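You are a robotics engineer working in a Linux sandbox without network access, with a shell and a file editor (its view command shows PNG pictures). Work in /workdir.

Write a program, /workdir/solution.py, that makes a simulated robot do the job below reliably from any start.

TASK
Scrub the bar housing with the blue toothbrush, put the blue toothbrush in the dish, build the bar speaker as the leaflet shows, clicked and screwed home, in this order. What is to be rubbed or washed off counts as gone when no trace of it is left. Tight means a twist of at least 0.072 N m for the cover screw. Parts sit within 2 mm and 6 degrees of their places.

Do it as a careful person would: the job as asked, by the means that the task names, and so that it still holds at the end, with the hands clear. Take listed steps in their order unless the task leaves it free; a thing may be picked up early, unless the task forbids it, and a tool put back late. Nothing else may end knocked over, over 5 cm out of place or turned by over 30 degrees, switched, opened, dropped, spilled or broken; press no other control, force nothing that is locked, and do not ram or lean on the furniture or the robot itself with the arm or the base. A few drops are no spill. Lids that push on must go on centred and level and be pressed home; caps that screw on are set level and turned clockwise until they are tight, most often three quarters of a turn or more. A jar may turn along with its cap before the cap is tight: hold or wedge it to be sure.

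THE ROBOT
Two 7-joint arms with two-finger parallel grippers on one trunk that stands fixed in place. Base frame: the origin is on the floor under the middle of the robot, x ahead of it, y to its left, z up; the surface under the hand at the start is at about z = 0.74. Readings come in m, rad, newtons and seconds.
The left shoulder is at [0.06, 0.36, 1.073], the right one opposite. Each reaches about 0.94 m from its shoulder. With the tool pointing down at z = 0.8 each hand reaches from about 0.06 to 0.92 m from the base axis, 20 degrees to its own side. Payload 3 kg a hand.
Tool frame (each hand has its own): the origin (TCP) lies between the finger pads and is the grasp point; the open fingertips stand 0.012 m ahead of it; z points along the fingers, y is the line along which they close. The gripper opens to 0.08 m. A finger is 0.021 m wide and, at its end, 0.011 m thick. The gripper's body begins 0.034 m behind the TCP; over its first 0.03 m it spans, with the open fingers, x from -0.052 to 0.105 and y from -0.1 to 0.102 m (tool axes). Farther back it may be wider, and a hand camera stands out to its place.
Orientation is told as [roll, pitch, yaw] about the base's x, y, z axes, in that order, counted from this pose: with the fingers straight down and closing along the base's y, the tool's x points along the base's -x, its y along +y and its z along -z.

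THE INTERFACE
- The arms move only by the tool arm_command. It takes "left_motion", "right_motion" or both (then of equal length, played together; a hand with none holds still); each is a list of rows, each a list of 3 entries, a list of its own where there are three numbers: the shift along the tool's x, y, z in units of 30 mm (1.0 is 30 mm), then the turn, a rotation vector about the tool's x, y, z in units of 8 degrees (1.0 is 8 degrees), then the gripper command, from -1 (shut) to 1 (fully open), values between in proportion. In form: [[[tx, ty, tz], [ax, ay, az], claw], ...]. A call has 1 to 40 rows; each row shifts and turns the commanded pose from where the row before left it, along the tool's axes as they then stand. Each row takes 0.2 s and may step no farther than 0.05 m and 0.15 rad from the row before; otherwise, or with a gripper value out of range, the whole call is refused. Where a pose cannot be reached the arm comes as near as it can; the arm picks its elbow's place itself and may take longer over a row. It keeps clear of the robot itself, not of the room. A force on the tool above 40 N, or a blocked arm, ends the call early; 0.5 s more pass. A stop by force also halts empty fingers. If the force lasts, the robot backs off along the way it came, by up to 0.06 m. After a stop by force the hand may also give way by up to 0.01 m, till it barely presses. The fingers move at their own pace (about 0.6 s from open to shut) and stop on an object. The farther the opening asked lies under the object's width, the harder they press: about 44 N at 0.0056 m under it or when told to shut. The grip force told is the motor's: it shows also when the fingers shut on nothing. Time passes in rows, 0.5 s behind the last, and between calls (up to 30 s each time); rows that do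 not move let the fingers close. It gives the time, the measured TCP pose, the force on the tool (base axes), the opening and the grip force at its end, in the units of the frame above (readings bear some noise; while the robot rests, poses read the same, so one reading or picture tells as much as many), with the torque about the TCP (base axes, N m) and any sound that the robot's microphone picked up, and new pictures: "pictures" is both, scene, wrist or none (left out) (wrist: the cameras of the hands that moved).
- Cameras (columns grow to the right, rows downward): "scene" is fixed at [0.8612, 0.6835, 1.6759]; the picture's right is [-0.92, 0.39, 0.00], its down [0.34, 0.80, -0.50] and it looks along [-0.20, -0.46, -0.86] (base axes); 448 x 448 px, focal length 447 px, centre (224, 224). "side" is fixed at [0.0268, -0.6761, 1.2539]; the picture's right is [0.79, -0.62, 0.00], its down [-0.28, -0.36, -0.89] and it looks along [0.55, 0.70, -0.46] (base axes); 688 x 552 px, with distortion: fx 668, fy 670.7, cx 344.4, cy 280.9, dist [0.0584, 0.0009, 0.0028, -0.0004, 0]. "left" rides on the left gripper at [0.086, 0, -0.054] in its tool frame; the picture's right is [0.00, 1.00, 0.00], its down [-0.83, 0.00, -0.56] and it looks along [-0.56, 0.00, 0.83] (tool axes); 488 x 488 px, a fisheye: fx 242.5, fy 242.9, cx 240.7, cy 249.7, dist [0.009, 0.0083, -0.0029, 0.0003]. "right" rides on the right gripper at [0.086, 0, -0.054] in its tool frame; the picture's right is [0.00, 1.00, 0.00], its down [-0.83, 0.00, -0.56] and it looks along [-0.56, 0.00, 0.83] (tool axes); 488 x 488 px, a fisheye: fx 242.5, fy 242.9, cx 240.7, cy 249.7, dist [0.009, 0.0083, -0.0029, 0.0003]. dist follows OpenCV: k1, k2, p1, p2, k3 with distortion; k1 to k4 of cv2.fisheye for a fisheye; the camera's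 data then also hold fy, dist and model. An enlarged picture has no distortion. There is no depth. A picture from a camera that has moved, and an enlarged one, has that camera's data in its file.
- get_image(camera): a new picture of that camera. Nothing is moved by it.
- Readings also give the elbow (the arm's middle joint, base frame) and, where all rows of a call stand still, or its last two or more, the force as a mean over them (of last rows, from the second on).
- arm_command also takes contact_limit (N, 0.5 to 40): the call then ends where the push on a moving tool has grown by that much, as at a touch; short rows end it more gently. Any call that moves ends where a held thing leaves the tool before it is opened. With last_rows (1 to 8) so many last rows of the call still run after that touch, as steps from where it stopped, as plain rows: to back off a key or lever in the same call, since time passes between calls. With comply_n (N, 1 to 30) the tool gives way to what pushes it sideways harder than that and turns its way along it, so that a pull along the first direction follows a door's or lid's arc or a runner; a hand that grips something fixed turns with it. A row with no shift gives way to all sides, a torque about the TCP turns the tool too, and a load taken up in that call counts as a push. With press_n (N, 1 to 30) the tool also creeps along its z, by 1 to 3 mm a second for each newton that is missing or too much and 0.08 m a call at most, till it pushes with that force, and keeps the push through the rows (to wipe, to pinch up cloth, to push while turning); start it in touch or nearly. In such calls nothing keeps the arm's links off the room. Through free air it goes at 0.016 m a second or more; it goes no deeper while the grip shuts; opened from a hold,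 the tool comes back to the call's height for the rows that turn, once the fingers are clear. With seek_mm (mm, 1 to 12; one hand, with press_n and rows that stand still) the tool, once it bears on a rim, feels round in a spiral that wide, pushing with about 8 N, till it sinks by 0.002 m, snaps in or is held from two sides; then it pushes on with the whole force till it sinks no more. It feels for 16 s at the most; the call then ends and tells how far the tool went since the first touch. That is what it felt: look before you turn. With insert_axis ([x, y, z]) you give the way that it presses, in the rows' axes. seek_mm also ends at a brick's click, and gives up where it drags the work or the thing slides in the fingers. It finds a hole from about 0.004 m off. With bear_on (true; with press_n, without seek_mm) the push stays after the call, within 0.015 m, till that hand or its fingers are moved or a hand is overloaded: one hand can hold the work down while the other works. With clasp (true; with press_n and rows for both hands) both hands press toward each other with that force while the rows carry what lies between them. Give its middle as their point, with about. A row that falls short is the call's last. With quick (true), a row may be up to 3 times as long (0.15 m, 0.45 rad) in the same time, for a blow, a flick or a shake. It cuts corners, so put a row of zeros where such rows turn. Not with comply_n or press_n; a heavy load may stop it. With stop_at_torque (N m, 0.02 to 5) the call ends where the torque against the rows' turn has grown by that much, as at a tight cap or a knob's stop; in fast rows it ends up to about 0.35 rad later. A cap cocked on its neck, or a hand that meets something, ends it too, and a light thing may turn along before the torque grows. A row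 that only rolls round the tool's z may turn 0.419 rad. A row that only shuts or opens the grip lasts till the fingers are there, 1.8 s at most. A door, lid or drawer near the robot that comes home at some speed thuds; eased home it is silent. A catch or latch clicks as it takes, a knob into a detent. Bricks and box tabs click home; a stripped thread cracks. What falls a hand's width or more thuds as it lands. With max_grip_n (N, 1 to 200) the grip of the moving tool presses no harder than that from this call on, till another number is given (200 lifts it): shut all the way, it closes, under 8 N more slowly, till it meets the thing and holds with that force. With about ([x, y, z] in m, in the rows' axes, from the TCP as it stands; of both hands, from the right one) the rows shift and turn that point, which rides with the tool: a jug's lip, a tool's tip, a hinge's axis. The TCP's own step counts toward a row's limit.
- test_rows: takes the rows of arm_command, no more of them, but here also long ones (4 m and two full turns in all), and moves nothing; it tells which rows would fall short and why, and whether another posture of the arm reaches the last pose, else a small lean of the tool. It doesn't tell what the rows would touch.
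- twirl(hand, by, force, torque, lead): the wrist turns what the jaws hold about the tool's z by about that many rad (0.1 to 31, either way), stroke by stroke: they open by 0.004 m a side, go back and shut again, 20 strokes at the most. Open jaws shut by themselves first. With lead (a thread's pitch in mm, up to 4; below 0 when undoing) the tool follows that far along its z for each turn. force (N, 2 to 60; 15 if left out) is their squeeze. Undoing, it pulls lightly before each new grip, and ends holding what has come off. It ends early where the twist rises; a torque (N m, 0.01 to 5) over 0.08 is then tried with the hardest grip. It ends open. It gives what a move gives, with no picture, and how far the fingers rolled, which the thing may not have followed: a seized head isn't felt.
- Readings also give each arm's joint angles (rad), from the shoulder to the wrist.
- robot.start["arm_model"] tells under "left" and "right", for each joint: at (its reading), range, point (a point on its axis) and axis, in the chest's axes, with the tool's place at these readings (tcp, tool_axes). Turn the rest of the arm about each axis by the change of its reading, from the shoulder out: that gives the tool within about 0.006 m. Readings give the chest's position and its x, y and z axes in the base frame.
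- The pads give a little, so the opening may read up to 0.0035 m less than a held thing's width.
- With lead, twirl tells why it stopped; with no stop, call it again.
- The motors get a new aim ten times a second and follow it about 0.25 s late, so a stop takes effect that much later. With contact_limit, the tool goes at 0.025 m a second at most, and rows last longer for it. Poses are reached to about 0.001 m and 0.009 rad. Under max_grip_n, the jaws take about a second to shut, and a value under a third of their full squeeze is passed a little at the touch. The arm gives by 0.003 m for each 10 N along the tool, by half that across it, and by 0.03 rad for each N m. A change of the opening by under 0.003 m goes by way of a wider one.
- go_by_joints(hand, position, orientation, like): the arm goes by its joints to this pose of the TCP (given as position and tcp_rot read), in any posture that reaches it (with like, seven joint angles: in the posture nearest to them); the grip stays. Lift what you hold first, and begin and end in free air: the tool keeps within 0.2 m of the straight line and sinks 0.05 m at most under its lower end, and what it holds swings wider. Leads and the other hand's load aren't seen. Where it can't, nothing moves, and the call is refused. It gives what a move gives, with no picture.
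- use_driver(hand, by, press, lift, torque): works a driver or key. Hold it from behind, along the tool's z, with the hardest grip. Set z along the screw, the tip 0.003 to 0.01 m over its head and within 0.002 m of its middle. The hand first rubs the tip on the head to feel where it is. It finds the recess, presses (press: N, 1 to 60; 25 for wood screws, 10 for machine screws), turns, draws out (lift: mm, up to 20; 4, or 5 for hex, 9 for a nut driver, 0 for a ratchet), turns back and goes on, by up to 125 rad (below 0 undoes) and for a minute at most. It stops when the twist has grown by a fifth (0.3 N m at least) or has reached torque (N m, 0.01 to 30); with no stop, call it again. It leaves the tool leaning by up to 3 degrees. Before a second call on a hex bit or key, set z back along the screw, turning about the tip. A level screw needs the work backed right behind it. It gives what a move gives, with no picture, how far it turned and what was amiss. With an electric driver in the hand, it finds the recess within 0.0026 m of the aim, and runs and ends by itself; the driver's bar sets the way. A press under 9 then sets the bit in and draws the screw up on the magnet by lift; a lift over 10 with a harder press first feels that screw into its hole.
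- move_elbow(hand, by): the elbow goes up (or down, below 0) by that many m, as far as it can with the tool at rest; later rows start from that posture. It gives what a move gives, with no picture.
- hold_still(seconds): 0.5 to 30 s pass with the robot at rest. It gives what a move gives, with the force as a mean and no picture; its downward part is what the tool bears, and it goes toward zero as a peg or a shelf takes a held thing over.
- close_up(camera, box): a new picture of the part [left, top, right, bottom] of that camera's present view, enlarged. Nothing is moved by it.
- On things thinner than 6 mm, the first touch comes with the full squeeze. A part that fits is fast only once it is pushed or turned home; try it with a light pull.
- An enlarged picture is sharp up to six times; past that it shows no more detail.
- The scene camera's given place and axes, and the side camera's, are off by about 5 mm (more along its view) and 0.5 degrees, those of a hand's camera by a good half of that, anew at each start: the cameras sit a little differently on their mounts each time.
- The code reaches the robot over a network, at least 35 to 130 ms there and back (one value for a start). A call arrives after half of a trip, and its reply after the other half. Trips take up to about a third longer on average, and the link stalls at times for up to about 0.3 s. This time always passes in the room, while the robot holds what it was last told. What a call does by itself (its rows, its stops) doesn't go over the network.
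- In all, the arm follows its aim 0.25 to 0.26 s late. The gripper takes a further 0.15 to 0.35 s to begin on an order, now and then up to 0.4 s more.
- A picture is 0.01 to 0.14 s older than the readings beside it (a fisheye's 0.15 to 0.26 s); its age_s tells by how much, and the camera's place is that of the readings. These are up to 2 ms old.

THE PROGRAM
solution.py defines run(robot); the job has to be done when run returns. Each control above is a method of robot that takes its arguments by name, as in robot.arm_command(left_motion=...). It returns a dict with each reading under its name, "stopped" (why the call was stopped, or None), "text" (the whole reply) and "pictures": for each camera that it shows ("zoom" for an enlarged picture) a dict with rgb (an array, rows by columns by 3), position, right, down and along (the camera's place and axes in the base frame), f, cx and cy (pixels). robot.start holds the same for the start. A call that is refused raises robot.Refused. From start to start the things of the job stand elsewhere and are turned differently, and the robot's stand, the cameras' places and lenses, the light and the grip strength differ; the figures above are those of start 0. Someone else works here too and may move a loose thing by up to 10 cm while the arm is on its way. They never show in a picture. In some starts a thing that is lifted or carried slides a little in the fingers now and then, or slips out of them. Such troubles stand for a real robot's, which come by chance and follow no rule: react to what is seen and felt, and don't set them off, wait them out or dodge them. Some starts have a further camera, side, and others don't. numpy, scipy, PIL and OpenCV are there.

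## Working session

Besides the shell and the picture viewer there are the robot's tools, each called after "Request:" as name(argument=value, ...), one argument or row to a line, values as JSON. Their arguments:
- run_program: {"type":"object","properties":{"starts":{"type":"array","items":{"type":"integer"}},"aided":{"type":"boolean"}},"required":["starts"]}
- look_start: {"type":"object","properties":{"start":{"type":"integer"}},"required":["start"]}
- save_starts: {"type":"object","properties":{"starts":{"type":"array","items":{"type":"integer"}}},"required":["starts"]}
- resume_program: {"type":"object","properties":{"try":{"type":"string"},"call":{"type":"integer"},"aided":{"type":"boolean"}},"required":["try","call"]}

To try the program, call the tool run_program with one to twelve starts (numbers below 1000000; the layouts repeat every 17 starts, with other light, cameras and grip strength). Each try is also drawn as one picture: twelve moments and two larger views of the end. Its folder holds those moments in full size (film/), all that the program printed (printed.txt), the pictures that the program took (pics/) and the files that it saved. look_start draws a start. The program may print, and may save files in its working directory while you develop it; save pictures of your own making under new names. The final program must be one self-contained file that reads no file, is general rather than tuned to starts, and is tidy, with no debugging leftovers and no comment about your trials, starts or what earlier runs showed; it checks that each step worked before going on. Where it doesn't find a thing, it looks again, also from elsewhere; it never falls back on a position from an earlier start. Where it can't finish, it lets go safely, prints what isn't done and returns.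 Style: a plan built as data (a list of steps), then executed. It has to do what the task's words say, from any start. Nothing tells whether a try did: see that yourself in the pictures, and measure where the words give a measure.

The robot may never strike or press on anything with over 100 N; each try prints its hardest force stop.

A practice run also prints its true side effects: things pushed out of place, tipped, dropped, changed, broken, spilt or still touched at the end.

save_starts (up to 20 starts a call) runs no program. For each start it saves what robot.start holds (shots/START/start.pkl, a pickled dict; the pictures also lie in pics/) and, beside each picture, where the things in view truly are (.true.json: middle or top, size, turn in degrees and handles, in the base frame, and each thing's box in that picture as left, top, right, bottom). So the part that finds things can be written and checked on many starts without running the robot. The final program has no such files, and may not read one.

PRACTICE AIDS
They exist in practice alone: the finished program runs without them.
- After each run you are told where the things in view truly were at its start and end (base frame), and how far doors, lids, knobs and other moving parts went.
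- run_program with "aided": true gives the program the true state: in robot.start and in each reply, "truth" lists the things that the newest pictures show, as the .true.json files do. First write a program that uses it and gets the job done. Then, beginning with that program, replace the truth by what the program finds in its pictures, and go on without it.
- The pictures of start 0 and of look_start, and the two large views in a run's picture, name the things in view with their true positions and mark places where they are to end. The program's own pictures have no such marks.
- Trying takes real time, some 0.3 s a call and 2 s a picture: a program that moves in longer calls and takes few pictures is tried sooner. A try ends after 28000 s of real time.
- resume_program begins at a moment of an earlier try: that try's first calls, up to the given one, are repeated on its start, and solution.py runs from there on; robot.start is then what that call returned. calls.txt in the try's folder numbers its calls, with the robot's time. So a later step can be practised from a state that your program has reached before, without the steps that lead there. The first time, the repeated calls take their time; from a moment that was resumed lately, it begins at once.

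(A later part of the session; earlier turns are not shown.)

```bash
cd /workdir; grep -n "STEP" runs/050_start24/log.txt | head -4; W=170 dev/lgm 050_start24 70 135 | grep -v "pic " | head -90
```

```text
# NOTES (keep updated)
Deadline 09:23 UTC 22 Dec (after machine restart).
1:   0    0    0 STEP 0 look around
78:  61  134  365 STEP 1 scrub the housing
672: 671 1574 2230 STEP 2 put the toothbrush in the dish
1190:1281 3166 3832 STEP 3 fit the battery
```

```bash
cd /workdir; sed -n 78,330p runs/050_start24/log.txt | grep -v "pic \|hol l\|fit housing" | cut -c1-150 | head -130
```

```text
  61  134  365 STEP 1 scrub the housing
  61  134  369   dirt 1333 [-29.  -72.   12.7] [ 28.  -36.   12.7]
  62  168  388    . arm l 15 [785.6 282.4 148.9] [ 0.  24.  60.1] F [0.3 1.  0.5] o79.9 q2,53,-2 
  64  170  392   search toothbrush | [760.  229.3   9.1   0.2   0.    0. ] e0.83 c0.95 q0.74 v021
  64  170  393   grasp toothbrush left [ -0.6  22.5  18.    5.   -4.  -90. ] open 22 cost 12.2
  65  173  395    . arm l 1 [785.5 282.2 148.8] [ 0.  23.9 60. ] F [-0.1  0.3  0.2] o22.2 q2,53,-2 
  66  178  399    . arm l 20 [759.4 251.5  66.6] [  4.9  -4.1 -90. ] F [-0.1 -0.2 -0.1] o22.2 q-4,47,14 
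  68  180  404   fit toothbrush [760.1 229.4  10.1   0.3  -0.    0. ] d [ 0.   0.   1.   0.2 -0.  -0. ] e0.79 c0.94 o0.93 n1500  v021 v022
  69  181  405    . arm l 1 [759.3 251.1  59. ] [  4.8  -3.6 -89.9] F [-0.5  0.   0.2] o22.2 q-3,47,13 
  70  183  407    . arm l 7 conta=4 [760.4 251.3  28.5] [  4.8  -3.6 -89.9] F [-0.6 -0.8  0.3] o22.2 q-3,51,13 
  71  184  408    . arm l 1 [759.2 252.1  28.2] [  4.8  -3.6 -89.9] F [ 0.1 -0.4 -0.6] o22.2 q-3,51,13 
  72  185  409    . arm l 1 [759.2 252.2  28.3] [  4.8  -3.6 -89.9] F [-0.1 -0.3  0.1] o12.4 q-3,51,13 
  74  190  415    . arm l 16 [414.4  12.1 130.2] [ 5.  33.1  0. ] F [-0.6  0.6  0.4] o12.4 q27,25,12 
  75  191  416    . arm l 1 conta=6 [415.6  11.7 125.3] [ 5.  33.  -0.1] F [ 0.5 -0.5 -0.1] o12.4 q28,26,12 
  77  192  420   fit toothbrush [423.3  13.5  97.2  36.9  -4.2  87.2] d [ 0.2  1.1  0.1  4.1 -0.3 -2.8] e0.67 c0.65 o1.00 n525  v023
  78  194  422    . arm l 2 [416.2  13.3 125.5] [ 0.  33.2  0.2] F [-0.6 -0.5 -0.3] o12.4 q25,24,13 
  79  196  423    . arm l 4 conta=3 [414.   12.6 107.3] [ 0.1 33.3  0.2] F [1.1 0.1 0.2] o12.4 q26,26,13 
  80  197  426    . arm l 13 conta=2 [414.4  12.3  98.8] [ 0.1 33.3  0.2] F [-0.7  0.5  0.3] o12.3 q26,27,13 TOUCH
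  81  205  437    . arm l 36 press=2 [414.7  12.4  89. ] [ 0.1 33.1  0.4] F [-1.6  0.4  3. ] o11.9 q26,28,13 
  82  206  438    . arm l 1 [414.7  13.3 108.2] [ 0.1 33.3  0.2] F [ 0.3 -0.1  0.1] o11.9 q25,26,13 
  83  208  441    . arm l 5 [415.1  14.  128.7] [ 0.  31.7  0.2] F [-0.7 -0.2 -1.3] o11.9 q25,23,13 
  84  208  442    . arm l 1 conta=6 [415.3  13.  126.3] [ 0.  31.7  0.2] F [-0.5  0.2 -0.7] o11.9 q25,23,13 
  86  210  446   fit toothbrush [426.   13.1 100.3  29.2  -0.   90.2] d [ 3.2  0.1  2.2  0.1 -8.2 -0. ] e0.71 c0.72 o0.70 n560  v024
  87  211  448    . arm l 2 [415.3  13.  126.2] [-0.1 40.   0.1] F [-0.4 -0.5  0.6] o11.9 q24,28,13 
  88  213  450    . arm l 4 conta=3 [416.   12.6 108.7] [-0.1 40.   0.1] F [-0.1 -0.2  0.6] o11.9 q24,30,13 
  89  215  452    . arm l 13 conta=2 [415.9  13.1  99.2] [-0.1 40.   0.1] F [ 0.7  0.1 -0.6] o11.9 q24,31,13 TOUCH
  90  222  466    . arm l 36 press=2 [415.8  12.7  90.4] [-0.1 39.9  0.1] F [ 0.5 -0.5 -0.1] o11.9 q24,32,13 
  91  223  468    . arm l 1 [416.3  13.3 109.8] [ 0.  40.   0.1] F [ 0.2 -0.2 -0.1] o11.9 q24,30,14 
  92  225  471    . arm l 5 [415.4  24.7 128.5] [ 0.1 37.4 -0.3] F [0.3 0.2 0.7] o11.9 q23,25,13 
  93  226  472    . arm l 1 conta=6 [415.7  23.5 125.5] [ 0.1 37.4 -0.3] F [-0.1 -0.3 -0.3] o11.9 q23,26,13 
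  95  227  476   fit toothbrush [426.4  23.8  99.8  29.2  -0.6  89.5] d [ 3.6  0.1  1.9  0.4 -8.  -0.3] e0.77 c0.66 o0.70 n410  v025
  96  229  478    . arm l 2 [416.4  23.4 125.1] [-0.3 45.2 -0.1] F [-0.4 -0.6 -0.4] o11.9 q22,30,14 
  97  230  480    . arm l 4 conta=3 [415.7  23.9 108.8] [-0.3 45.2 -0.1] F [ 0.   0.5 -0.6] o11.9 q22,32,14 
  98  232  483    . arm l 14 conta=2 [415.4  23.9  98.5] [-0.3 45.2 -0.1] F [0.4 0.2 1.3] o11.9 q22,33,13 TOUCH
  99  240  495    . arm l 36 press=2 [414.9  24.3  91.3] [-0.3 45.1  0. ] F [-0.3  0.4  2.7] o11.9 q22,34,14 
 100  240  496    . arm l 1 [415.1  23.8 110.4] [-0.2 45.2  0. ] F [ 0.3  0.8 -0.7] o11.9 q22,32,14 
 101  242  498    . arm l 5 [415.8  23.9 127.6] [-0.5 43.  -0.2] F [-0.6 -0.4 -0.5] o11.9 q22,28,14 
 102  243  500    . arm l 1 conta=6 [415.7  24.1 125.3] [-0.5 43.  -0.2] F [0.5 0.1 1.1] o11.9 q22,29,14 
 104  244  503   fit toothbrush [425.7  24.3  99.9  30.3  -0.   89.9] d [ 3.  -0.   2.  -0.1 -7.2  0.1] e0.80 c0.62 o0.70 n365  v026
 105  246  505    . arm l 2 [416.1  24.  125.7] [-0.2 50.1  0. ] F [ 0.8 -0.3  0.3] o11.9 q21,33,14 
 106  247  507    . arm l 4 conta=3 [416.1  24.2 107.6] [-0.3 50.   0. ] F [ 0.2 -0.1  0.3] o11.9 q21,35,14 
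 107  249  509    . arm l 14 conta=2 [415.8  24.7  98.2] [-0.2 50.   0. ] F [-0.5  0.3  1.2] o11.9 q21,36,14 TOUCH
 108  257  521    . arm l 36 press=2 [415.2  23.7  91.9] [-0.3 49.8 -0.1] F [-0.7  0.   2.8] o12.0 q21,36,14 
 109  258  523    . arm l 1 [416.4  24.  111.8] [-0.2 50.1  0. ] F [ 0.3 -0.4 -0.2] o12.0 q20,34,14 
 110  259  525    . arm l 5 [433.8  14.  136.6] [-0.6 47.8  0.2] F [-0.7  0.5 -0.5] o12.0 q21,33,14 
 111  260  527    . arm l 3 conta=6 [434.3  13.4 124. ] [-0.6 47.8  0.2] F [ 0.2 -0.2  0. ] o12.0 q21,35,14 
 113  262  530   fit toothbrush [441.5  13.1  97.7  37.2   0.3  89.9] d [ 0.1 -0.5  0.1 -0.3 -0.4 -0.5] e0.58 c0.57 o1.00 n380  v027
 114  264  532    . arm l 2 [434.3  13.4 124.1] [ 0.2 47.9  1.3] F [-0.7  0.4 -0.6] o12.0 q21,35,14 
 115  265  534    . arm l 4 conta=3 [434.5  13.  107.3] [ 0.2 47.9  1.3] F [-0.1 -0.5 -0.2] o12.0 q21,36,14 
 116  268  537    . arm l 13 conta=2 [434.   11.8  89. ] [ 0.2 47.9  1.3] F [0.5 0.5 1.1] o12.0 q21,39,14 TOUCH
 117  275  549    . arm l 36 press=2 [433.9  12.7  84.1] [-0.1 48.   1. ] F [-0.9  0.1  0.7] o12.0 q21,39,14 
 118  276  550    . arm l 1 [433.5  11.9 102.4] [-0.1 48.1  1. ] F [-0.7 -0.5 -0.8] o12.0 q21,37,14 
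 119  278  552    . arm l 5 [435.2  13.9 135.8] [-0.1 51.3  0.5] F [1.  0.9 0.2] o12.0 q20,36,15 
 120  279  554    . arm l 3 conta=6 [434.4  12.8 125.1] [-0.1 51.3  0.5] F [0.8 1.2 1.3] o12.0 q20,37,15 
 122  280  558   fit toothbrush [441.4  12.6  99.   36.7  -0.1  89.9] d [ 0.  -0.   0.1  0.1 -0.2  0.1] e0.60 c0.59 o1.00 n380  v028
 123  282  559    . arm l 2 [433.7  13.6 125.4] [-0.4 51.8  0.3] F [-0.3 -0.3  0.1] o12.0 q20,37,15 
 124  284  561    . arm l 4 conta=3 [434.6  13.9 106.8] [-0.4 51.7  0.3] F [ 0.3 -0.2 -0.1] o12.0 q20,39,14 
 125  286  564    . arm l 13 conta=2 [435.6  13.8  90.3] [-0.3 51.7  0.4] F [ 0.6  0.1 -0.1] o12.0 q20,41,14 TOUCH
 126  294  576    . arm l 36 press=2 [435.2  14.4  82.9] [-0.4 51.7  0.3] F [-0.3 -0.2 -0.1] o12.4 q20,42,14 
 127  295  578    . arm l 1 [434.4  14.1 102.7] [-0.3 51.8  0.4] F [-0.3  0.3 -0.6] o12.4 q20,39,14 
 128  296  580    . arm l 5 [434.2  24.8 128.3] [ 0.  54.2  0.6] F [ 0.   0.8 -0.7] o12.4 q19,37,15 
 129  297  581    . arm l 1 conta=6 [434.4  24.5 124.1] [ 0.  54.2  0.6] F [-0.6  1.4  0.2] o12.4 q19,38,15 
 131  299  585   fit toothbrush [441.2  24.3  98.4  36.7  -0.1  89.9] d [ 0.1  0.   0.1 -0.1 -0.4 -0.1] e0.55 c0.57 o1.00 n400  v029
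 132  300  586    . arm l 2 [434.3  24.5 124.1] [ 0.  54.2  0.6] F [ 0.7  0.4 -0.8] o12.4 q19,38,15 
 133  302  588    . arm l 4 conta=3 [435.   24.4 106.9] [ 0.4 54.5  0.9] F [ 0.4  0.7 -0.1] o12.4 q19,40,14 
 134  304  591    . arm l 14 conta=2 [435.1  24.8  87.2] [ 0.4 54.4  0.9] F [-0.3  0.   0.4] o12.4 q19,42,14 TOUCH
 135  312  600    . arm l 36 press=2 [434.8  24.6  76. ] [ 0.4 54.4  1. ] F [-0.1  0.  -0.8] o12.4 q19,44,14 
 136  313  601    . arm l 1 [434.8  24.4  95. ] [ 0.4 54.5  0.9] F [0.2 0.5 0.5] o12.4 q19,41,14 
 137  315  603    . arm l 5 [434.4  24.5 127.9] [-0.1 58.8  0.5] F [-0.4  0.1  0.4] o12.4 q18,41,15 
 138  316  604    . arm l 1 conta=6 [434.6  24.6 124. ] [-0.1 58.7  0.5] F [ 0.1 -0.7 -0.3] o12.4 q18,41,15 
 140  317  607   fit toothbrush [441.   24.4  98.7  37.    0.1  89.8] d [ 0.1 -0.   0.1 -0.1 -0.3 -0.1] e0.57 c0.57 o1.00 n405  v030
 141  319  609    . arm l 2 [435.3  24.2 123. ] [-0.1 58.7  0.5] F [-0.1 -0.1  0.2] o12.4 q18,41,15 
 142  320  610    . arm l 4 conta=3 [434.2  24.2 105.5] [-0.1 58.7  0.5] F [-0.7 -0.1 -0.2] o12.4 q18,43,15 
 143  323  614    . arm l 13 conta=2 [435.   25.4  82.5] [-0.1 58.7  0.5] F [-0.3  0.3 -0.3] o12.4 q19,46,14 TOUCH
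 144  331  624    . arm l 36 press=2 [435.   25.8  69.9] [-0.1 58.7  0.5] F [-1.2 -0.6  2.5] o12.4 q19,47,14 
 145  332  626    . arm l 1 [434.8  25.5  90.2] [ 0.1 58.9  0.7] F [0.  0.1 0.1] o12.4 q18,45,15 
 146  334  628    . arm l 6 [454.   13.8 127.6] [ 0.6 65.6  1.6] F [ 0.2 -0.4 -1.1] o12.4 q17,49,16 
 147  334  629    . arm l 2 conta=6 [454.8  12.9 121.3] [ 0.6 65.6  1.6] F [-0.2 -0.5 -0.1] o12.4 q17,50,16 
 149  336  632   fit toothbrush [460.7  12.8  97.   37.3  -0.1  90.1] d [ 0.  -0.1 -0.  -0.2 -0.1 -0.2] e0.54 c0.73 o1.00 n410  v031
 150  338  634    . arm l 2 [454.9  12.9 121.5] [ 0.6 65.6  1.6] F [-0.4  0.3 -0.9] o12.4 q17,50,16 
 151  339  636    . arm l 4 conta=3 [455.   13.4 105.4] [ 0.6 65.6  1.5] F [-0.2 -0.2 -0.7] o12.4 q18,52,15 
 152  342  640    . arm l 13 conta=2 [454.4  13.4  80.9] [ 0.6 65.5  1.6] F [-0.2  0.4  1.6] o12.4 q18,54,15 TOUCH
 153  350  654    . arm l 36 press=2 [453.9  13.8  70. ] [ 0.5 65.2  1.6] F [ 0.2 -0.2  0. ] o12.4 q18,55,15 
 154  351  656    . arm l 1 [454.8  14.3  88.8] [ 1.5 65.8  2.4] F [-0.4  0.1 -1.3] o12.4 q18,54,15 
 155  353  658    . arm l 6 [455.4  13.3 127. ] [ 1.8 73.3  2.7] F [-0.6  0.6  1.2] o12.4 q16,55,17 
 156  354  660    . arm l 2 conta=6 [454.6  12.5 120.8] [ 1.9 73.3  2.7] F [ 0.9 -0.2 -0.4] o12.4 q17,56,16 
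 158  355  664   fit toothbrush [460.1  13.   97.4  37.3  -1.1  90.9] d [ 0.1  0.4  0.   0.8 -0.4  0.9] e0.58 c0.83 o1.00 n390  v032
 159  357  665    . arm l 2 [456.4  13.1 121.7] [-0.4 73.6 -0.5] F [-0.6 -0.1 -0.2] o12.4 q17,56,17 
 160  358  667    . arm l 4 conta=3 [456.3  13.1 105. ] [-0.4 73.7 -0.5] F [ 0.   0.  -0.1] o12.4 q17,58,16 
 161  361  671    . arm l 13 conta=2 [457.5  12.5  83.3] [-0.2 73.5 -0.2] F [ 0.   0.3 -0.1] o12.4 q17,61,16 TOUCH
 162  369  683    . arm l 36 press=2 [457.   12.7  82.8] [-0.7 73.2 -0.7] F [-0.9 -1.1 -0.6] o12.4 q17,61,16 
 163  370  685    . arm l 1 [457.5  13.1 102.8] [-0.9 73.6 -0.9] F [-0.7  0.1 -0.5] o12.4 q17,59,17 
 164  372  687    . arm l 5 [456.4  23.9 122.1] [-2.7 79.3 -2.2] F [0.  0.5 0.4] o12.4 q15,60,17 
 165  372  688    . arm l 1 conta=6 [456.6  23.7 121.3] [-3.6 78.1 -3.6] F [ 0.8  0.  -0.8] o12.4 q15,59,17 
 167  374  692   fit toothbrush [461.9  23.4  98.4  36.7   0.1  89.9] d [-0.  -0.  -0.1  0.   0.1 -0. ] e0.62 c0.81 o1.00 n385  v033
 168  376  694    . arm l 2 [457.   24.9 121. ] [-3.5 78.1 -4. ] F [-0.5 -0.2  0.5] o12.4 q15,59,17 
 169  377  695    . arm l 4 conta=3 [457.3  26.4 102.6] [-3.5 78.1 -4. ] F [ 0.3 -0.5  0. ] o12.4 q16,61,17 
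 170  379  698    . arm l 13 conta=2 [456.9  24.9  90.1] [-3.5 78.  -4. ] F [-0.5  1.   1.6] o12.4 q16,63,17 TOUCH
 171  387  711    . arm l 36 press=2 [457.   25.4  89.8] [-3.1 77.8 -3.6] F [-0.4 -1.1 -1.2] o12.4 q16,63,17 
 172  388  712    . arm l 1 [457.1  25.  109.5] [-2.9 78.1 -3.4] F [-0.2  0.2 -0.4] o12.4 q16,61,17 
 173  389  714    . arm l 5 [457.9  24.2 123.8] [-2.8 78.9 -3.2] F [ 0.1 -1.1 -0.4] o12.4 q15,60,17 
 174  390  715    . arm l 1 conta=6 [457.6  25.4 120.7] [-2.8 78.9 -3.3] F [0.1 0.8 0.3] o12.4 q15,60,17 
 176  392  719   fit toothbrush [462.7  25.3  97.7  37.7   0.4  89.1] d [-0.1  0.1 -0.1 -0.4  0.2 -0.3] e0.60 c0.82 o1.00 n410  v034
 177  393  721    . arm l 2 [456.8  25.3 120.7] [ 0.5 78.6  0. ] F [ 0.4  0.4 -0.8] o12.4 q16,60,17 
 178  394  723    . arm l 4 conta=3 [457.3  24.8 103.4] [ 0.4 78.6 -0.1] F [ 0.  -0.2  0.5] o12.4 q16,62,17 
 179  397  726    . arm l 13 conta=2 [457.1  25.2  90.8] [ 0.5 78.5  0. ] F [-0.7  0.1  1.4] o12.4 q16,63,17 TOUCH
 180  404  738    . arm l 36 press=2 [456.8  26.1  90.6] [-0.2 78.5 -0.5] F [0.  0.3 3.1] o12.4 q16,63,17 
 181  405  739    . arm l 1 [456.6  25.7 111. ] [ 0.  78.6 -0.5] F [ 0.   0.2 -0.4] o12.4 q16,61,17 
 182  407  742    . arm l 7 [510.5 -16.5 149.3] [-0.3 78.6 -0.7] F [ 0.5 -0.8  0. ] o12.4 q21,82,21  left hand out of reach, approached as far as the 
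 182  407  742 SETBACK the left arm did not get through: out of reach
 183  409  745    . arm l 4 [418.4  15.  124.1] [ 0.2 78.8  0.1] F [ 0.8  0.4 -0.2] o12.4 q18,53,15 
 184  410  746    . arm l 1 conta=6 [419.1  13.4 121.4] [ 0.1 78.8  0. ] F [-0.1  0.5 -1.3] o12.4 q18,54,15 
 186  412  750   fit toothbrush [424.4  13.5  98.6  37.3  -0.5  89.7] d [ 0.  -0.1 -0.1  0.3 -0.   0.2] e0.61 c0.81 o1.00 n390  v035
 187  413  752    . arm l 2 [418.9  14.6 121.5] [-2.4 78.7 -2.5] F [ 0.5  0.6 -0.2] o12.4 q18,54,15 
 188  414  753    . arm l 4 conta=3 [418.5  14.  104.5] [-2.4 78.7 -2.4] F [0.1 0.1 0.5] o12.4 q18,56,15 
 189  417  756    . arm l 14 conta=2 [417.7  14.   90.9] [-2.2 78.6 -2.3] F [ 0.  -0.1  1.1] o12.4 q19,57,15 TOUCH
 190  424  768    . arm l 36 press=2 [417.3  14.2  90.8] [-2.1 78.6 -2.1] F [-0.8 -0.2  0.1] o12.4 q18,57,15 
 191  425  769    . arm l 1 [416.8  14.5 109.8] [-2.3 78.7 -2.4] F [ 0.6 -0.2 -0.5] o12.4 q18,55,16 
 192  427  772    . arm l 5 [420.2  13.8 124.4] [-2.2 78.7 -2.8] F [0.2 0.  0.5] o12.4 q18,54,16 
 193  428  773    . arm l 1 conta=6 [419.1  13.4 120.7] [-2.3 78.7 -2.8] F [-0.3  0.9  0.2] o12.4 q18,54,16 
 195  429  776   fit toothbrush [424.8  13.3  97.6  37.2  -0.1  89.2] d [ 0.  -0.1 -0.   0.1 -0.   0. ] e0.58 c0.82 o1.00 n395  v036
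 196  430  778    . arm l 2 [419.6  14.6 120.6] [-2.2 78.7 -2.8] F [-0.3 -0.1 -0.2] o12.4 q18,54,16 
 197  432  780    . arm l 4 conta=3 [418.5  15.3 103.6] [-2.2 78.7 -2.8] F [0.6 0.5 1.1] o12.4 q18,56,15 
 198  434  783    . arm l 13 conta=2 [418.9  14.2  90.5] [-2.1 78.5 -2.6] F [-0.1 -0.8  1.2] o12.4 q18,58,15 TOUCH
 199  442  796    . arm l 36 press=2 [418.3  15.1  90.5] [-2.  78.6 -2.5] F [-0.4  0.   2.4] o12.4 q18,58,16 
 200  443  797    . arm l 1 [418.   15.6 109.4] [-2.3 78.7 -2.9] F [-0.5 -0.2  0. ] o12.4 q18,55,16 
 201  444  799    . arm l 5 [418.8  25.8 123.9] [-2.2 78.7 -2.7] F [ 0.2  0.2 -0.7] o12.4 q17,53,16 
 202  445  800    . arm l 1 conta=6 [418.6  25.5 120.8] [-2.2 78.7 -2.8] F [ 0.5  0.7 -0.7] o12.4 q17,53,16 
 204  446  805   fit toothbrush [423.9  25.2  97.8  37.   -0.2  89.3] d [-0.   0.  -0.1  0.1  0.   0.1] e0.58 c0.81 o1.00 n390  v037
 205  448  807    . arm l 2 [418.6  25.5 120.8] [-2.2 78.7 -2.8] F [-0.4 -0.4 -0.5] o12.4 q17,53,16 
```

```bash
cd /workdir; cat /tmp/d1.py; for s in 17 27; do echo == $s; awk '/STEP 1 /,/STEP 2 /' runs/050_start$s/log.txt | grep "grasp\|TOUCH\|press\|dirt\|fit tooth" | cut -c1-125 | head -44; done; head -c 1500 runs/050_start24/calls.txt
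```

```text
import sys; sys.path.insert(0,'/workdir/dev')
from wrap import *
import vt
rows=[]
for run,ns,H in [('047_start17',(19,29,30,37,45,53),(515,70)),('047_start18',(19,29,37,46,47,47),(415,70)),('047_start21',(19,30,31,31,31,31),(415,20))]:
    ims=[]
    for n in ns:
        v=pickle.load(open('/workdir/runs/%s/v/v%03d.pkl'%(run,n),'rb'))
        g=Grid((-44,-90),(44,-20),0.33); P=g.places(TABLE+12.7)+(*H,0)
        t=sample(blurred(v.tint,1.5),v.project(P)[0]); y=t[...,0]-t[...,1]; y=y-np.quantile(y,.3)
        print(run,n,'cell %.3f'%y[(np.abs(g.places()[...,0])<8)&(np.abs(g.places()[...,1]+57)<4)].mean())
        ims.append(cv2.applyColorMap(np.clip(y*700+60,0,255).astype(np.uint8),cv2.COLORMAP_TURBO))
    rows.append(np.hstack(ims))
cv2.imwrite('/tmp/a.png',np.vstack(rows))
== 17
  62  139  380   dirt 1286 [-29.  -72.   12.7] [ 27.  -36.   12.7]
  65  175  405   grasp toothbrush left [ -1.2  22.5  17.9  10.   -4.  -90. ] open 22 cost 18.6
  69  185  415   fit toothbrush [760.  229.    9.3  -0.2   0.    0.1] d [-0.1 -0.3  0.1 -0.3  0.   0. ] e0.77 c0.94 o0.93 n14
  77  200  432   fit toothbrush [423.4  13.4  98.1  36.5  -3.3  88.4] d [ 0.3  0.8  0.   3.2 -0.4 -1.5] e0.67 c0.67 o1.00 n58
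  80  206  439    . arm l 13 conta=2 [415.2  11.4  97.8] [ 6.3 33.3 -0.2] F [-0.5  0.5 -0.5] o12.3 q28,29,12 TOUCH
  81  213  451    . arm l 36 press=2 [415.   11.5  90.8] [ 6.2 33.1 -0.3] F [-1.3  0.   2.8] o12.0 q28,30,12 
  86  218  461   fit toothbrush [425.9  13.9  99.3  31.6  -2.6  88.1] d [ 2.7  0.4  2.1  2.5 -5.8 -2.5] e0.69 c0.67 o0.70 n52
  89  224  471    . arm l 14 conta=2 [415.   12.8  97.7] [ 3.1 37.8  0. ] F [ 0.   0.5 -0.5] o12.0 q25,31,13 TOUCH
  90  232  484    . arm l 36 press=2 [415.3  12.8  94.3] [ 3.  37.7 -0.1] F [-1.8 -0.5  3.4] o12.0 q25,31,13 
  95  237  493   fit toothbrush [423.2  23.9  98.6  34.5  -0.   90.4] d [ 1.2  0.   0.7  0.1 -3.  -0.1] e0.66 c0.64 o1.00 n47
  98  242  500    . arm l 14 conta=2 [415.7  22.5  96.7] [ 3.1 39.2  0.5] F [-0.9  0.3  0.4] o12.0 q24,31,13 TOUCH
  99  250  511    . arm l 36 press=2 [415.   23.1  94.2] [ 3.2 39.1  0.5] F [-0.3 -0.1  1.9] o12.0 q24,31,13 
 104  255  521   fit toothbrush [423.7  23.4  97.9  35.6   0.1  89.8] d [ 0.7 -0.1  0.4 -0.1 -1.8 -0.1] e0.62 c0.59 o1.00 n43
 107  261  527    . arm l 13 conta=2 [416.5  23.8  95.4] [ 2.9 39.9  0.3] F [-0.2 -0.1  1.1] o12.0 q23,31,13 TOUCH
 108  268  539    . arm l 36 press=2 [416.   24.4  92.8] [ 2.9 39.9  0.3] F [-1.5  0.3  2.1] o12.0 q23,31,14 
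 113  274  548   fit toothbrush [442.8  12.2  97.   35.5   0.1  89.7] d [ 0.5 -0.1  0.3 -0.1 -1.3 -0.1] e0.59 c0.56 o1.00 n43
 116  279  555    . arm l 13 conta=2 [434.7  13.3  94.4] [ 3.3 40.8  0.5] F [-0.6  0.4  0.9] o12.0 q23,35,13 TOUCH
 117  287  566    . arm l 36 press=2 [433.9  12.9  92.4] [ 3.3 40.8  0.5] F [-1.2  0.8  2.1] o12.0 q23,35,14 
 122  293  576   fit toothbrush [443.6  12.4  98.6  35.8   0.2  89.5] d [ 0.5 -0.1  0.2 -0.2 -1.1 -0.1] e0.60 c0.64 o1.00 n41
 125  298  582    . arm l 13 conta=2 [434.1  13.4  93.8] [ 3.5 41.9  0.7] F [-0.1  0.   0.3] o12.0 q23,36,14 TOUCH
 126  306  591    . arm l 36 press=2 [433.2  12.8  91.7] [ 3.4 41.7  0.5] F [-1.1 -0.5  2.8] o12.0 q23,36,14 
 131  311  599   fit toothbrush [442.4  24.6  97.6  36.   -0.   89.9] d [ 0.5  0.   0.3 -0.1 -1.2  0. ] e0.62 c0.59 o1.00 n40
 134  317  604    . arm l 13 conta=2 [434.4  23.5  94.9] [ 4.  43.8  0.9] F [-0.2  0.5  0.5] o12.0 q22,36,14 TOUCH
 135  325  613    . arm l 36 press=2 [434.5  23.2  93.2] [ 3.8 44.   0.7] F [-0.7  0.2  3.7] o12.0 q22,36,14 
 140  330  621   fit toothbrush [442.2  23.5  97.6  36.2   0.4  89.8] d [ 0.4 -0.1  0.2 -0.1 -0.9 -0.1] e0.62 c0.59 o1.00 n40
 143  335  626    . arm l 14 conta=2 [434.9  24.4  93.8] [ 3.6 44.4  0.8] F [-0.6 -0.1  0.6] o12.0 q22,36,14 TOUCH
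 144  343  636    . arm l 36 press=2 [433.7  24.2  91.8] [ 3.4 44.3  0.7] F [-1.9 -0.3  3.4] o12.0 q22,36,14 
 149  348  646   fit toothbrush [461.7  13.6  97.4  36.6   0.1  90. ] d [ 0.2 -0.1  0.1 -0.1 -0.5 -0.1] e0.63 c0.61 o1.00 n37
 152  354  654    . arm l 13 conta=2 [454.4  12.8  93.9] [ 4.4 45.7  1.5] F [0.3 0.2 2. ] o12.0 q22,40,14 TOUCH
 153  362  666    . arm l 36 press=2 [454.4  12.   91.6] [ 4.5 45.4  1.6] F [-1.5  1.3  3.5] o12.0 q22,41,14 
 158  367  675   fit toothbrush [462.1  13.5  97.8  37.4  -2.5  88. ] d [-0.   0.5 -0.   2.5  0.  -2. ] e0.66 c0.62 o1.00 n37
 161  372  682    . arm l 13 conta=2 [452.3  12.8  92.6] [ 0.2 46.1  0.8] F [ 0.4 -0.8  0.6] o12.0 q21,39,14 TOUCH
 162  380  693    . arm l 36 press=2 [452.   12.4  90.8] [ 0.1 45.9  0.6] F [-2.2 -0.4  3.3] o12.0 q21,40,14 
 167  385  702   fit toothbrush [461.8  24.6  97.2  37.   -0.3  90.3] d [ 0.1  0.1  0.1  0.  -0.4  0.1] e0.62 c0.52 o1.00 n37
 170  391  708    . arm l 13 conta=2 [453.2  24.1  93.3] [ 0.7 47.8  0.6] F [-0.2  0.3  0.3] o12.0 q20,40,14 TOUCH
 171  399  720    . arm l 36 press=2 [453.1  23.9  92.4] [ 0.6 47.8  0.6] F [-1.5  0.2  3.3] o12.0 q19,40,14 
 176  404  729   fit toothbrush [461.3  24.7  98.3  36.3  -0.   90.1] d [ 0.3  0.1  0.2  0.1 -0.8  0.2] e0.66 c0.59 o1.00 n36
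 179  409  736    . arm l 13 conta=2 [454.6  23.8  94.2] [ 0.1 49.   0.2] F [0.3 0.5 0.9] o12.0 q19,41,14 TOUCH
 180  417  747    . arm l 36 press=2 [454.3  23.3  93.3] [ 0.5 49.2  0.5] F [-0.4  0.7  1.8] o12.0 q19,41,14 
 187  425  761   dirt 0
== 27
  62  131  383   dirt 1293 [-28.  -72.   12.7] [ 28.  -36.   12.7]
  65  165  406   grasp toothbrush left [  0.   22.5  18.    0.   -4.  -90. ] open 22 cost 8.5
  69  174  414   fit toothbrush [660.3 229.2  10.3   0.5   0.    0. ] d [-0.  -0.   0.5  0.4  0.  -0. ] e0.80 c0.94 o0.93 n14
  78  187  430   fit toothbrush [322.1  14.2  97.2  36.9  -0.1  89.9] d [ 0.1  0.   0.  -0.  -0.2 -0.2] e0.66 c0.67 o1.00 n48
  81  192  435    . arm l 13 conta=2 [315.7  14.8  98. ] [ 0.1 32.9  0.2] F [-0.4  0.3  0.8] o11.8 q14,20,32 TOUCH
  82  200  447    . arm l 36 press=2 [315.7  14.6  89.5] [ 0.  32.7  0.1] F [-1.7 -1.   1.8] o11.8 q14,21,31 
  87  205  456   fit toothbrush [323.6  13.9  97.6  36.4  -0.5  91.1] d [ 0.4  0.3  0.2  0.5 -1.1  0.8] e0.32 c0.57 o1.00 n47
  87  205  457   fit toothbrush [326.3  13.8  98.4  30.1  -0.5  90.2] d [-6.   0.1 -7.1  0.2 22.6  0.1] e0.71 c0.70 o1.00 n53
  90  210  467    . arm l 14 conta=2 [317.2  11.4  97.8] [-0.4 38.5  0.6] F [0.4 0.5 0.5] o11.8 q13,23,30 TOUCH
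  91  218  481    . arm l 36 press=2 [316.6  11.5  93.9] [-0.4 38.3  0.6] F [-1.6 -0.1  2.1] o11.8 q14,23,30 
  96  223  489   fit toothbrush [324.5  24.9  99.1  33.4  -0.5  89.5] d [ 1.6  0.2  0.7  0.3 -4.1 -0.2] e0.71 c0.68 o0.70 n50
  99  228  496    . arm l 13 conta=2 [318.9  24.9  98.3] [-0.9 41.5 -0.1] F [0.  0.2 0.1] o11.8 q12,23,29 TOUCH
 100  235  507    . arm l 36 press=2 [318.7  25.   91.8] [-0.9 41.4 -0.2] F [0.5 1.  0.8] o11.8 q13,24,29 
 105  240  516   fit toothbrush [324.1  24.7  99.   32.   -0.3  89.9] d [ 2.6  0.1  1.2  0.3 -5.4 -0.1] e0.70 c0.67 o0.70 n51
 108  245  522    . arm l 14 conta=2 [316.7  25.8  97. ] [-1.5 44.9 -0.7] F [-0.1 -0.2 -0.2] o11.8 q12,25,29 TOUCH
 109  253  533    . arm l 36 press=2 [318.   25.4  92.5] [-1.3 45.2 -0.4] F [ 1.5 -0.2 -0.4] o11.8 q13,26,28 
 114  258  542   fit toothbrush [342.   13.2  97.1  35.3  -0.1  90. ] d [ 0.7  0.1  0.3  0.2 -1.7  0.2] e0.52 c0.72 o1.00 n47
 117  264  548    . arm l 13 conta=2 [333.8  13.1  91.8] [-1.5 44.8 -0.6] F [-0.3 -0.3  1.1] o11.8 q14,28,27 TOUCH
 118  271  559    . arm l 36 press=2 [333.3  12.7  87.6] [-1.6 44.6 -0.6] F [-1.4 -0.7  1.9] o11.8 q14,28,27 
 123  276  568   fit toothbrush [342.   13.8  98.   36.7  -0.2  90.3] d [ 0.4  0.2  0.2  0.2 -1.   0.2] e0.57 c0.68 o1.00 n42
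 126  282  574    . arm l 14 conta=2 [336.1  13.4  92.4] [-2.  48.2 -1.4] F [-1.4  0.   0.2] o11.8 q14,30,27 TOUCH
 127  290  584    . arm l 36 press=2 [335.   13.9  88.3] [-2.  48.2 -1.3] F [ 0.1 -0.1  0.3] o11.8 q14,30,26 
 132  294  592   fit toothbrush [342.   25.   97.6  37.1  -0.   90.3] d [ 0.1  0.1  0.  -0.  -0.1 -0. ] e0.62 c0.69 o1.00 n39
 135  300  598    . arm l 14 conta=2 [336.4  22.7  90.7] [-2.  49.8 -0.8] F [-0.5 -1.  -1.4] o11.8 q13,30,26 TOUCH
 136  308  607    . arm l 36 press=2 [337.4  22.9  87.7] [-2.  49.6 -0.9] F [-1.1 -0.8  3.4] o11.9 q14,30,25 
 141  313  615   fit toothbrush [343.1  24.   97.5  37.   -0.3  89.8] d [ 0.1 -0.1  0.1  0.  -0.3  0. ] e0.60 c0.61 o1.00 n39
 144  318  620    . arm l 14 conta=2 [336.5  23.5  92.9] [-2.1 53.  -1. ] F [ 0.5  0.9 -0.1] o11.9 q13,32,25 TOUCH
 145  326  629    . arm l 36 press=2 [335.9  23.3  89.8] [-2.1 52.9 -1.1] F [-1.7  0.2  4.1] o11.9 q14,32,25 
 150  331  638   fit toothbrush [361.1  13.9  97.4  36.4  -0.   89.8] d [ 0.3 -0.1  0.1 -0.  -0.6 -0.1] e0.58 c0.59 o1.00 n44
 153  336  645    . arm l 13 conta=2 [355.7  12.7  91.4] [-1.9 54.3 -1.2] F [-1.   1.   1.1] o12.5 q14,35,24 TOUCH
 154  344  658    . arm l 36 press=2 [354.8  12.6  87.7] [-1.9 54.3 -1.3] F [-0.8 -0.2  0.9] o12.5 q14,36,24 
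 159  348  666   fit toothbrush [361.   13.8  97.7  36.4  -0.   90.2] d [ 0.3 -0.   0.1 -0.1 -0.7 -0.1] e0.60 c0.66 o1.00 n45
 162  354  672    . arm l 14 conta=2 [357.1  13.8  91.4] [-2.7 57.  -1.5] F [-0.3 -1.1 -0.3] o12.5 q14,37,24 TOUCH
 163  361  683    . arm l 36 press=2 [356.8  13.5  84.2] [-2.4 57.1 -1.2] F [ 0.6  0.  -0.6] o12.6 q14,38,23 
 168  366  691   fit toothbrush [359.4  24.6  96.8  36.8  -0.3  90.7] d [ 0.1  0.4  0.1  0.3 -0.3  0.4] e0.62 c0.64 o1.00 n45
 171  372  699    . arm l 14 conta=2 [355.6  24.4  86.7] [-3.2 58.9 -2.4] F [-0.6 -0.9  0. ] o12.6 q13,38,23 TOUCH
 172  380  710    . arm l 36 press=2 [355.   25.   77.6] [-3.2 58.8 -2.3] F [ 0.1  0.8 -0.3] o12.6 q14,39,23 
 177  384  718   fit toothbrush [362.2  22.9  97.8  36.7   0.3  89.4] d [ 0.2 -0.9  0.1 -0.5 -0.5 -0.9] e0.64 c0.66 o1.00 n45
 180  390  726    . arm l 14 conta=2 [356.4  24.6  85.9] [-1.4 64.   0.2] F [ 0.  -0.4  0.5] o12.6 q13,41,23 TOUCH
 181  398  737    . arm l 36 press=2 [356.1  25.   75.3] [-1.4 64.   0.2] F [ 0.8 -0.1  0. ] o12.6 q14,42,22 
 188  406  749   dirt 0
1 1.7 s hold_still
2 1.8 s close_up
3 3.3 s hold_still
4 3.4 s close_up
5 9.4 s arm_command
6 12.2 s arm_command
7 13.8 s hold_still
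8 13.8 s close_up
9 17.3 s arm_command
10 18.8 s hold_still
11 18.9 s close_up
12 24.6 s arm_command
13 26.1 s hold_still
14 26.2 s close_up
15 29.6 s arm_command
16 31.2 s hold_still
17 31.2 s close_up
18 35.1 s arm_command
19 36.7 s hold_still
20 36.7 s close_up
21 41.2 s arm_command
22 42.8 s hold_still
23 42.8 s close_up
24 47.5 s arm_command
25 51.7 s arm_command
26 53.3 s hold_still
27 53.3 s close_up
28 57.4 s arm_command
29 59.0 s hold_still
30 59.0 s close_up
31 61.5 s arm_command
32 63.1 s hold_still
33 63.1 s close_up
34 66.6 s arm_command
35 68.2 s hold_still
36 68.2 s close_up
37 80.3 s arm_command
38 81.9 s hold_still
39 81.9 s close_up
40 85.8 s arm_command
41 87.3 s hold_still
42 87.4 s close_up
43 90.1 s arm_command
44 91.6 s hold_still
45 91.7 s close_up
46 95.1 s arm_command
47 96.7 s hold_still
48 96.7 s close_up
49 112.9 s arm_command
50 116.9 s arm_command
51 118.5 s hold_still
52 118.5 s close_up
53 123.8 s arm_command
54 125.3 s hold_still
55 125.4 s close_up
56 127.6 s arm_command
57 129.2 s hold_still
58 129.2 s close_up
59 132.7 s arm_command
60 134.3 s hold_still
61 134.3 s close_up
62 168.0 s arm_command
63 169.6 s hold_still
64 169.6 s close_up
65 173.3 s arm_command
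66 178.0 s arm_command
67 179.5 s hold_still
68 179.6 s close_up
69 181.4 s arm_command
70 183.4 s arm_command
71 184.1 s arm_command
72 185.3 s arm_co
```

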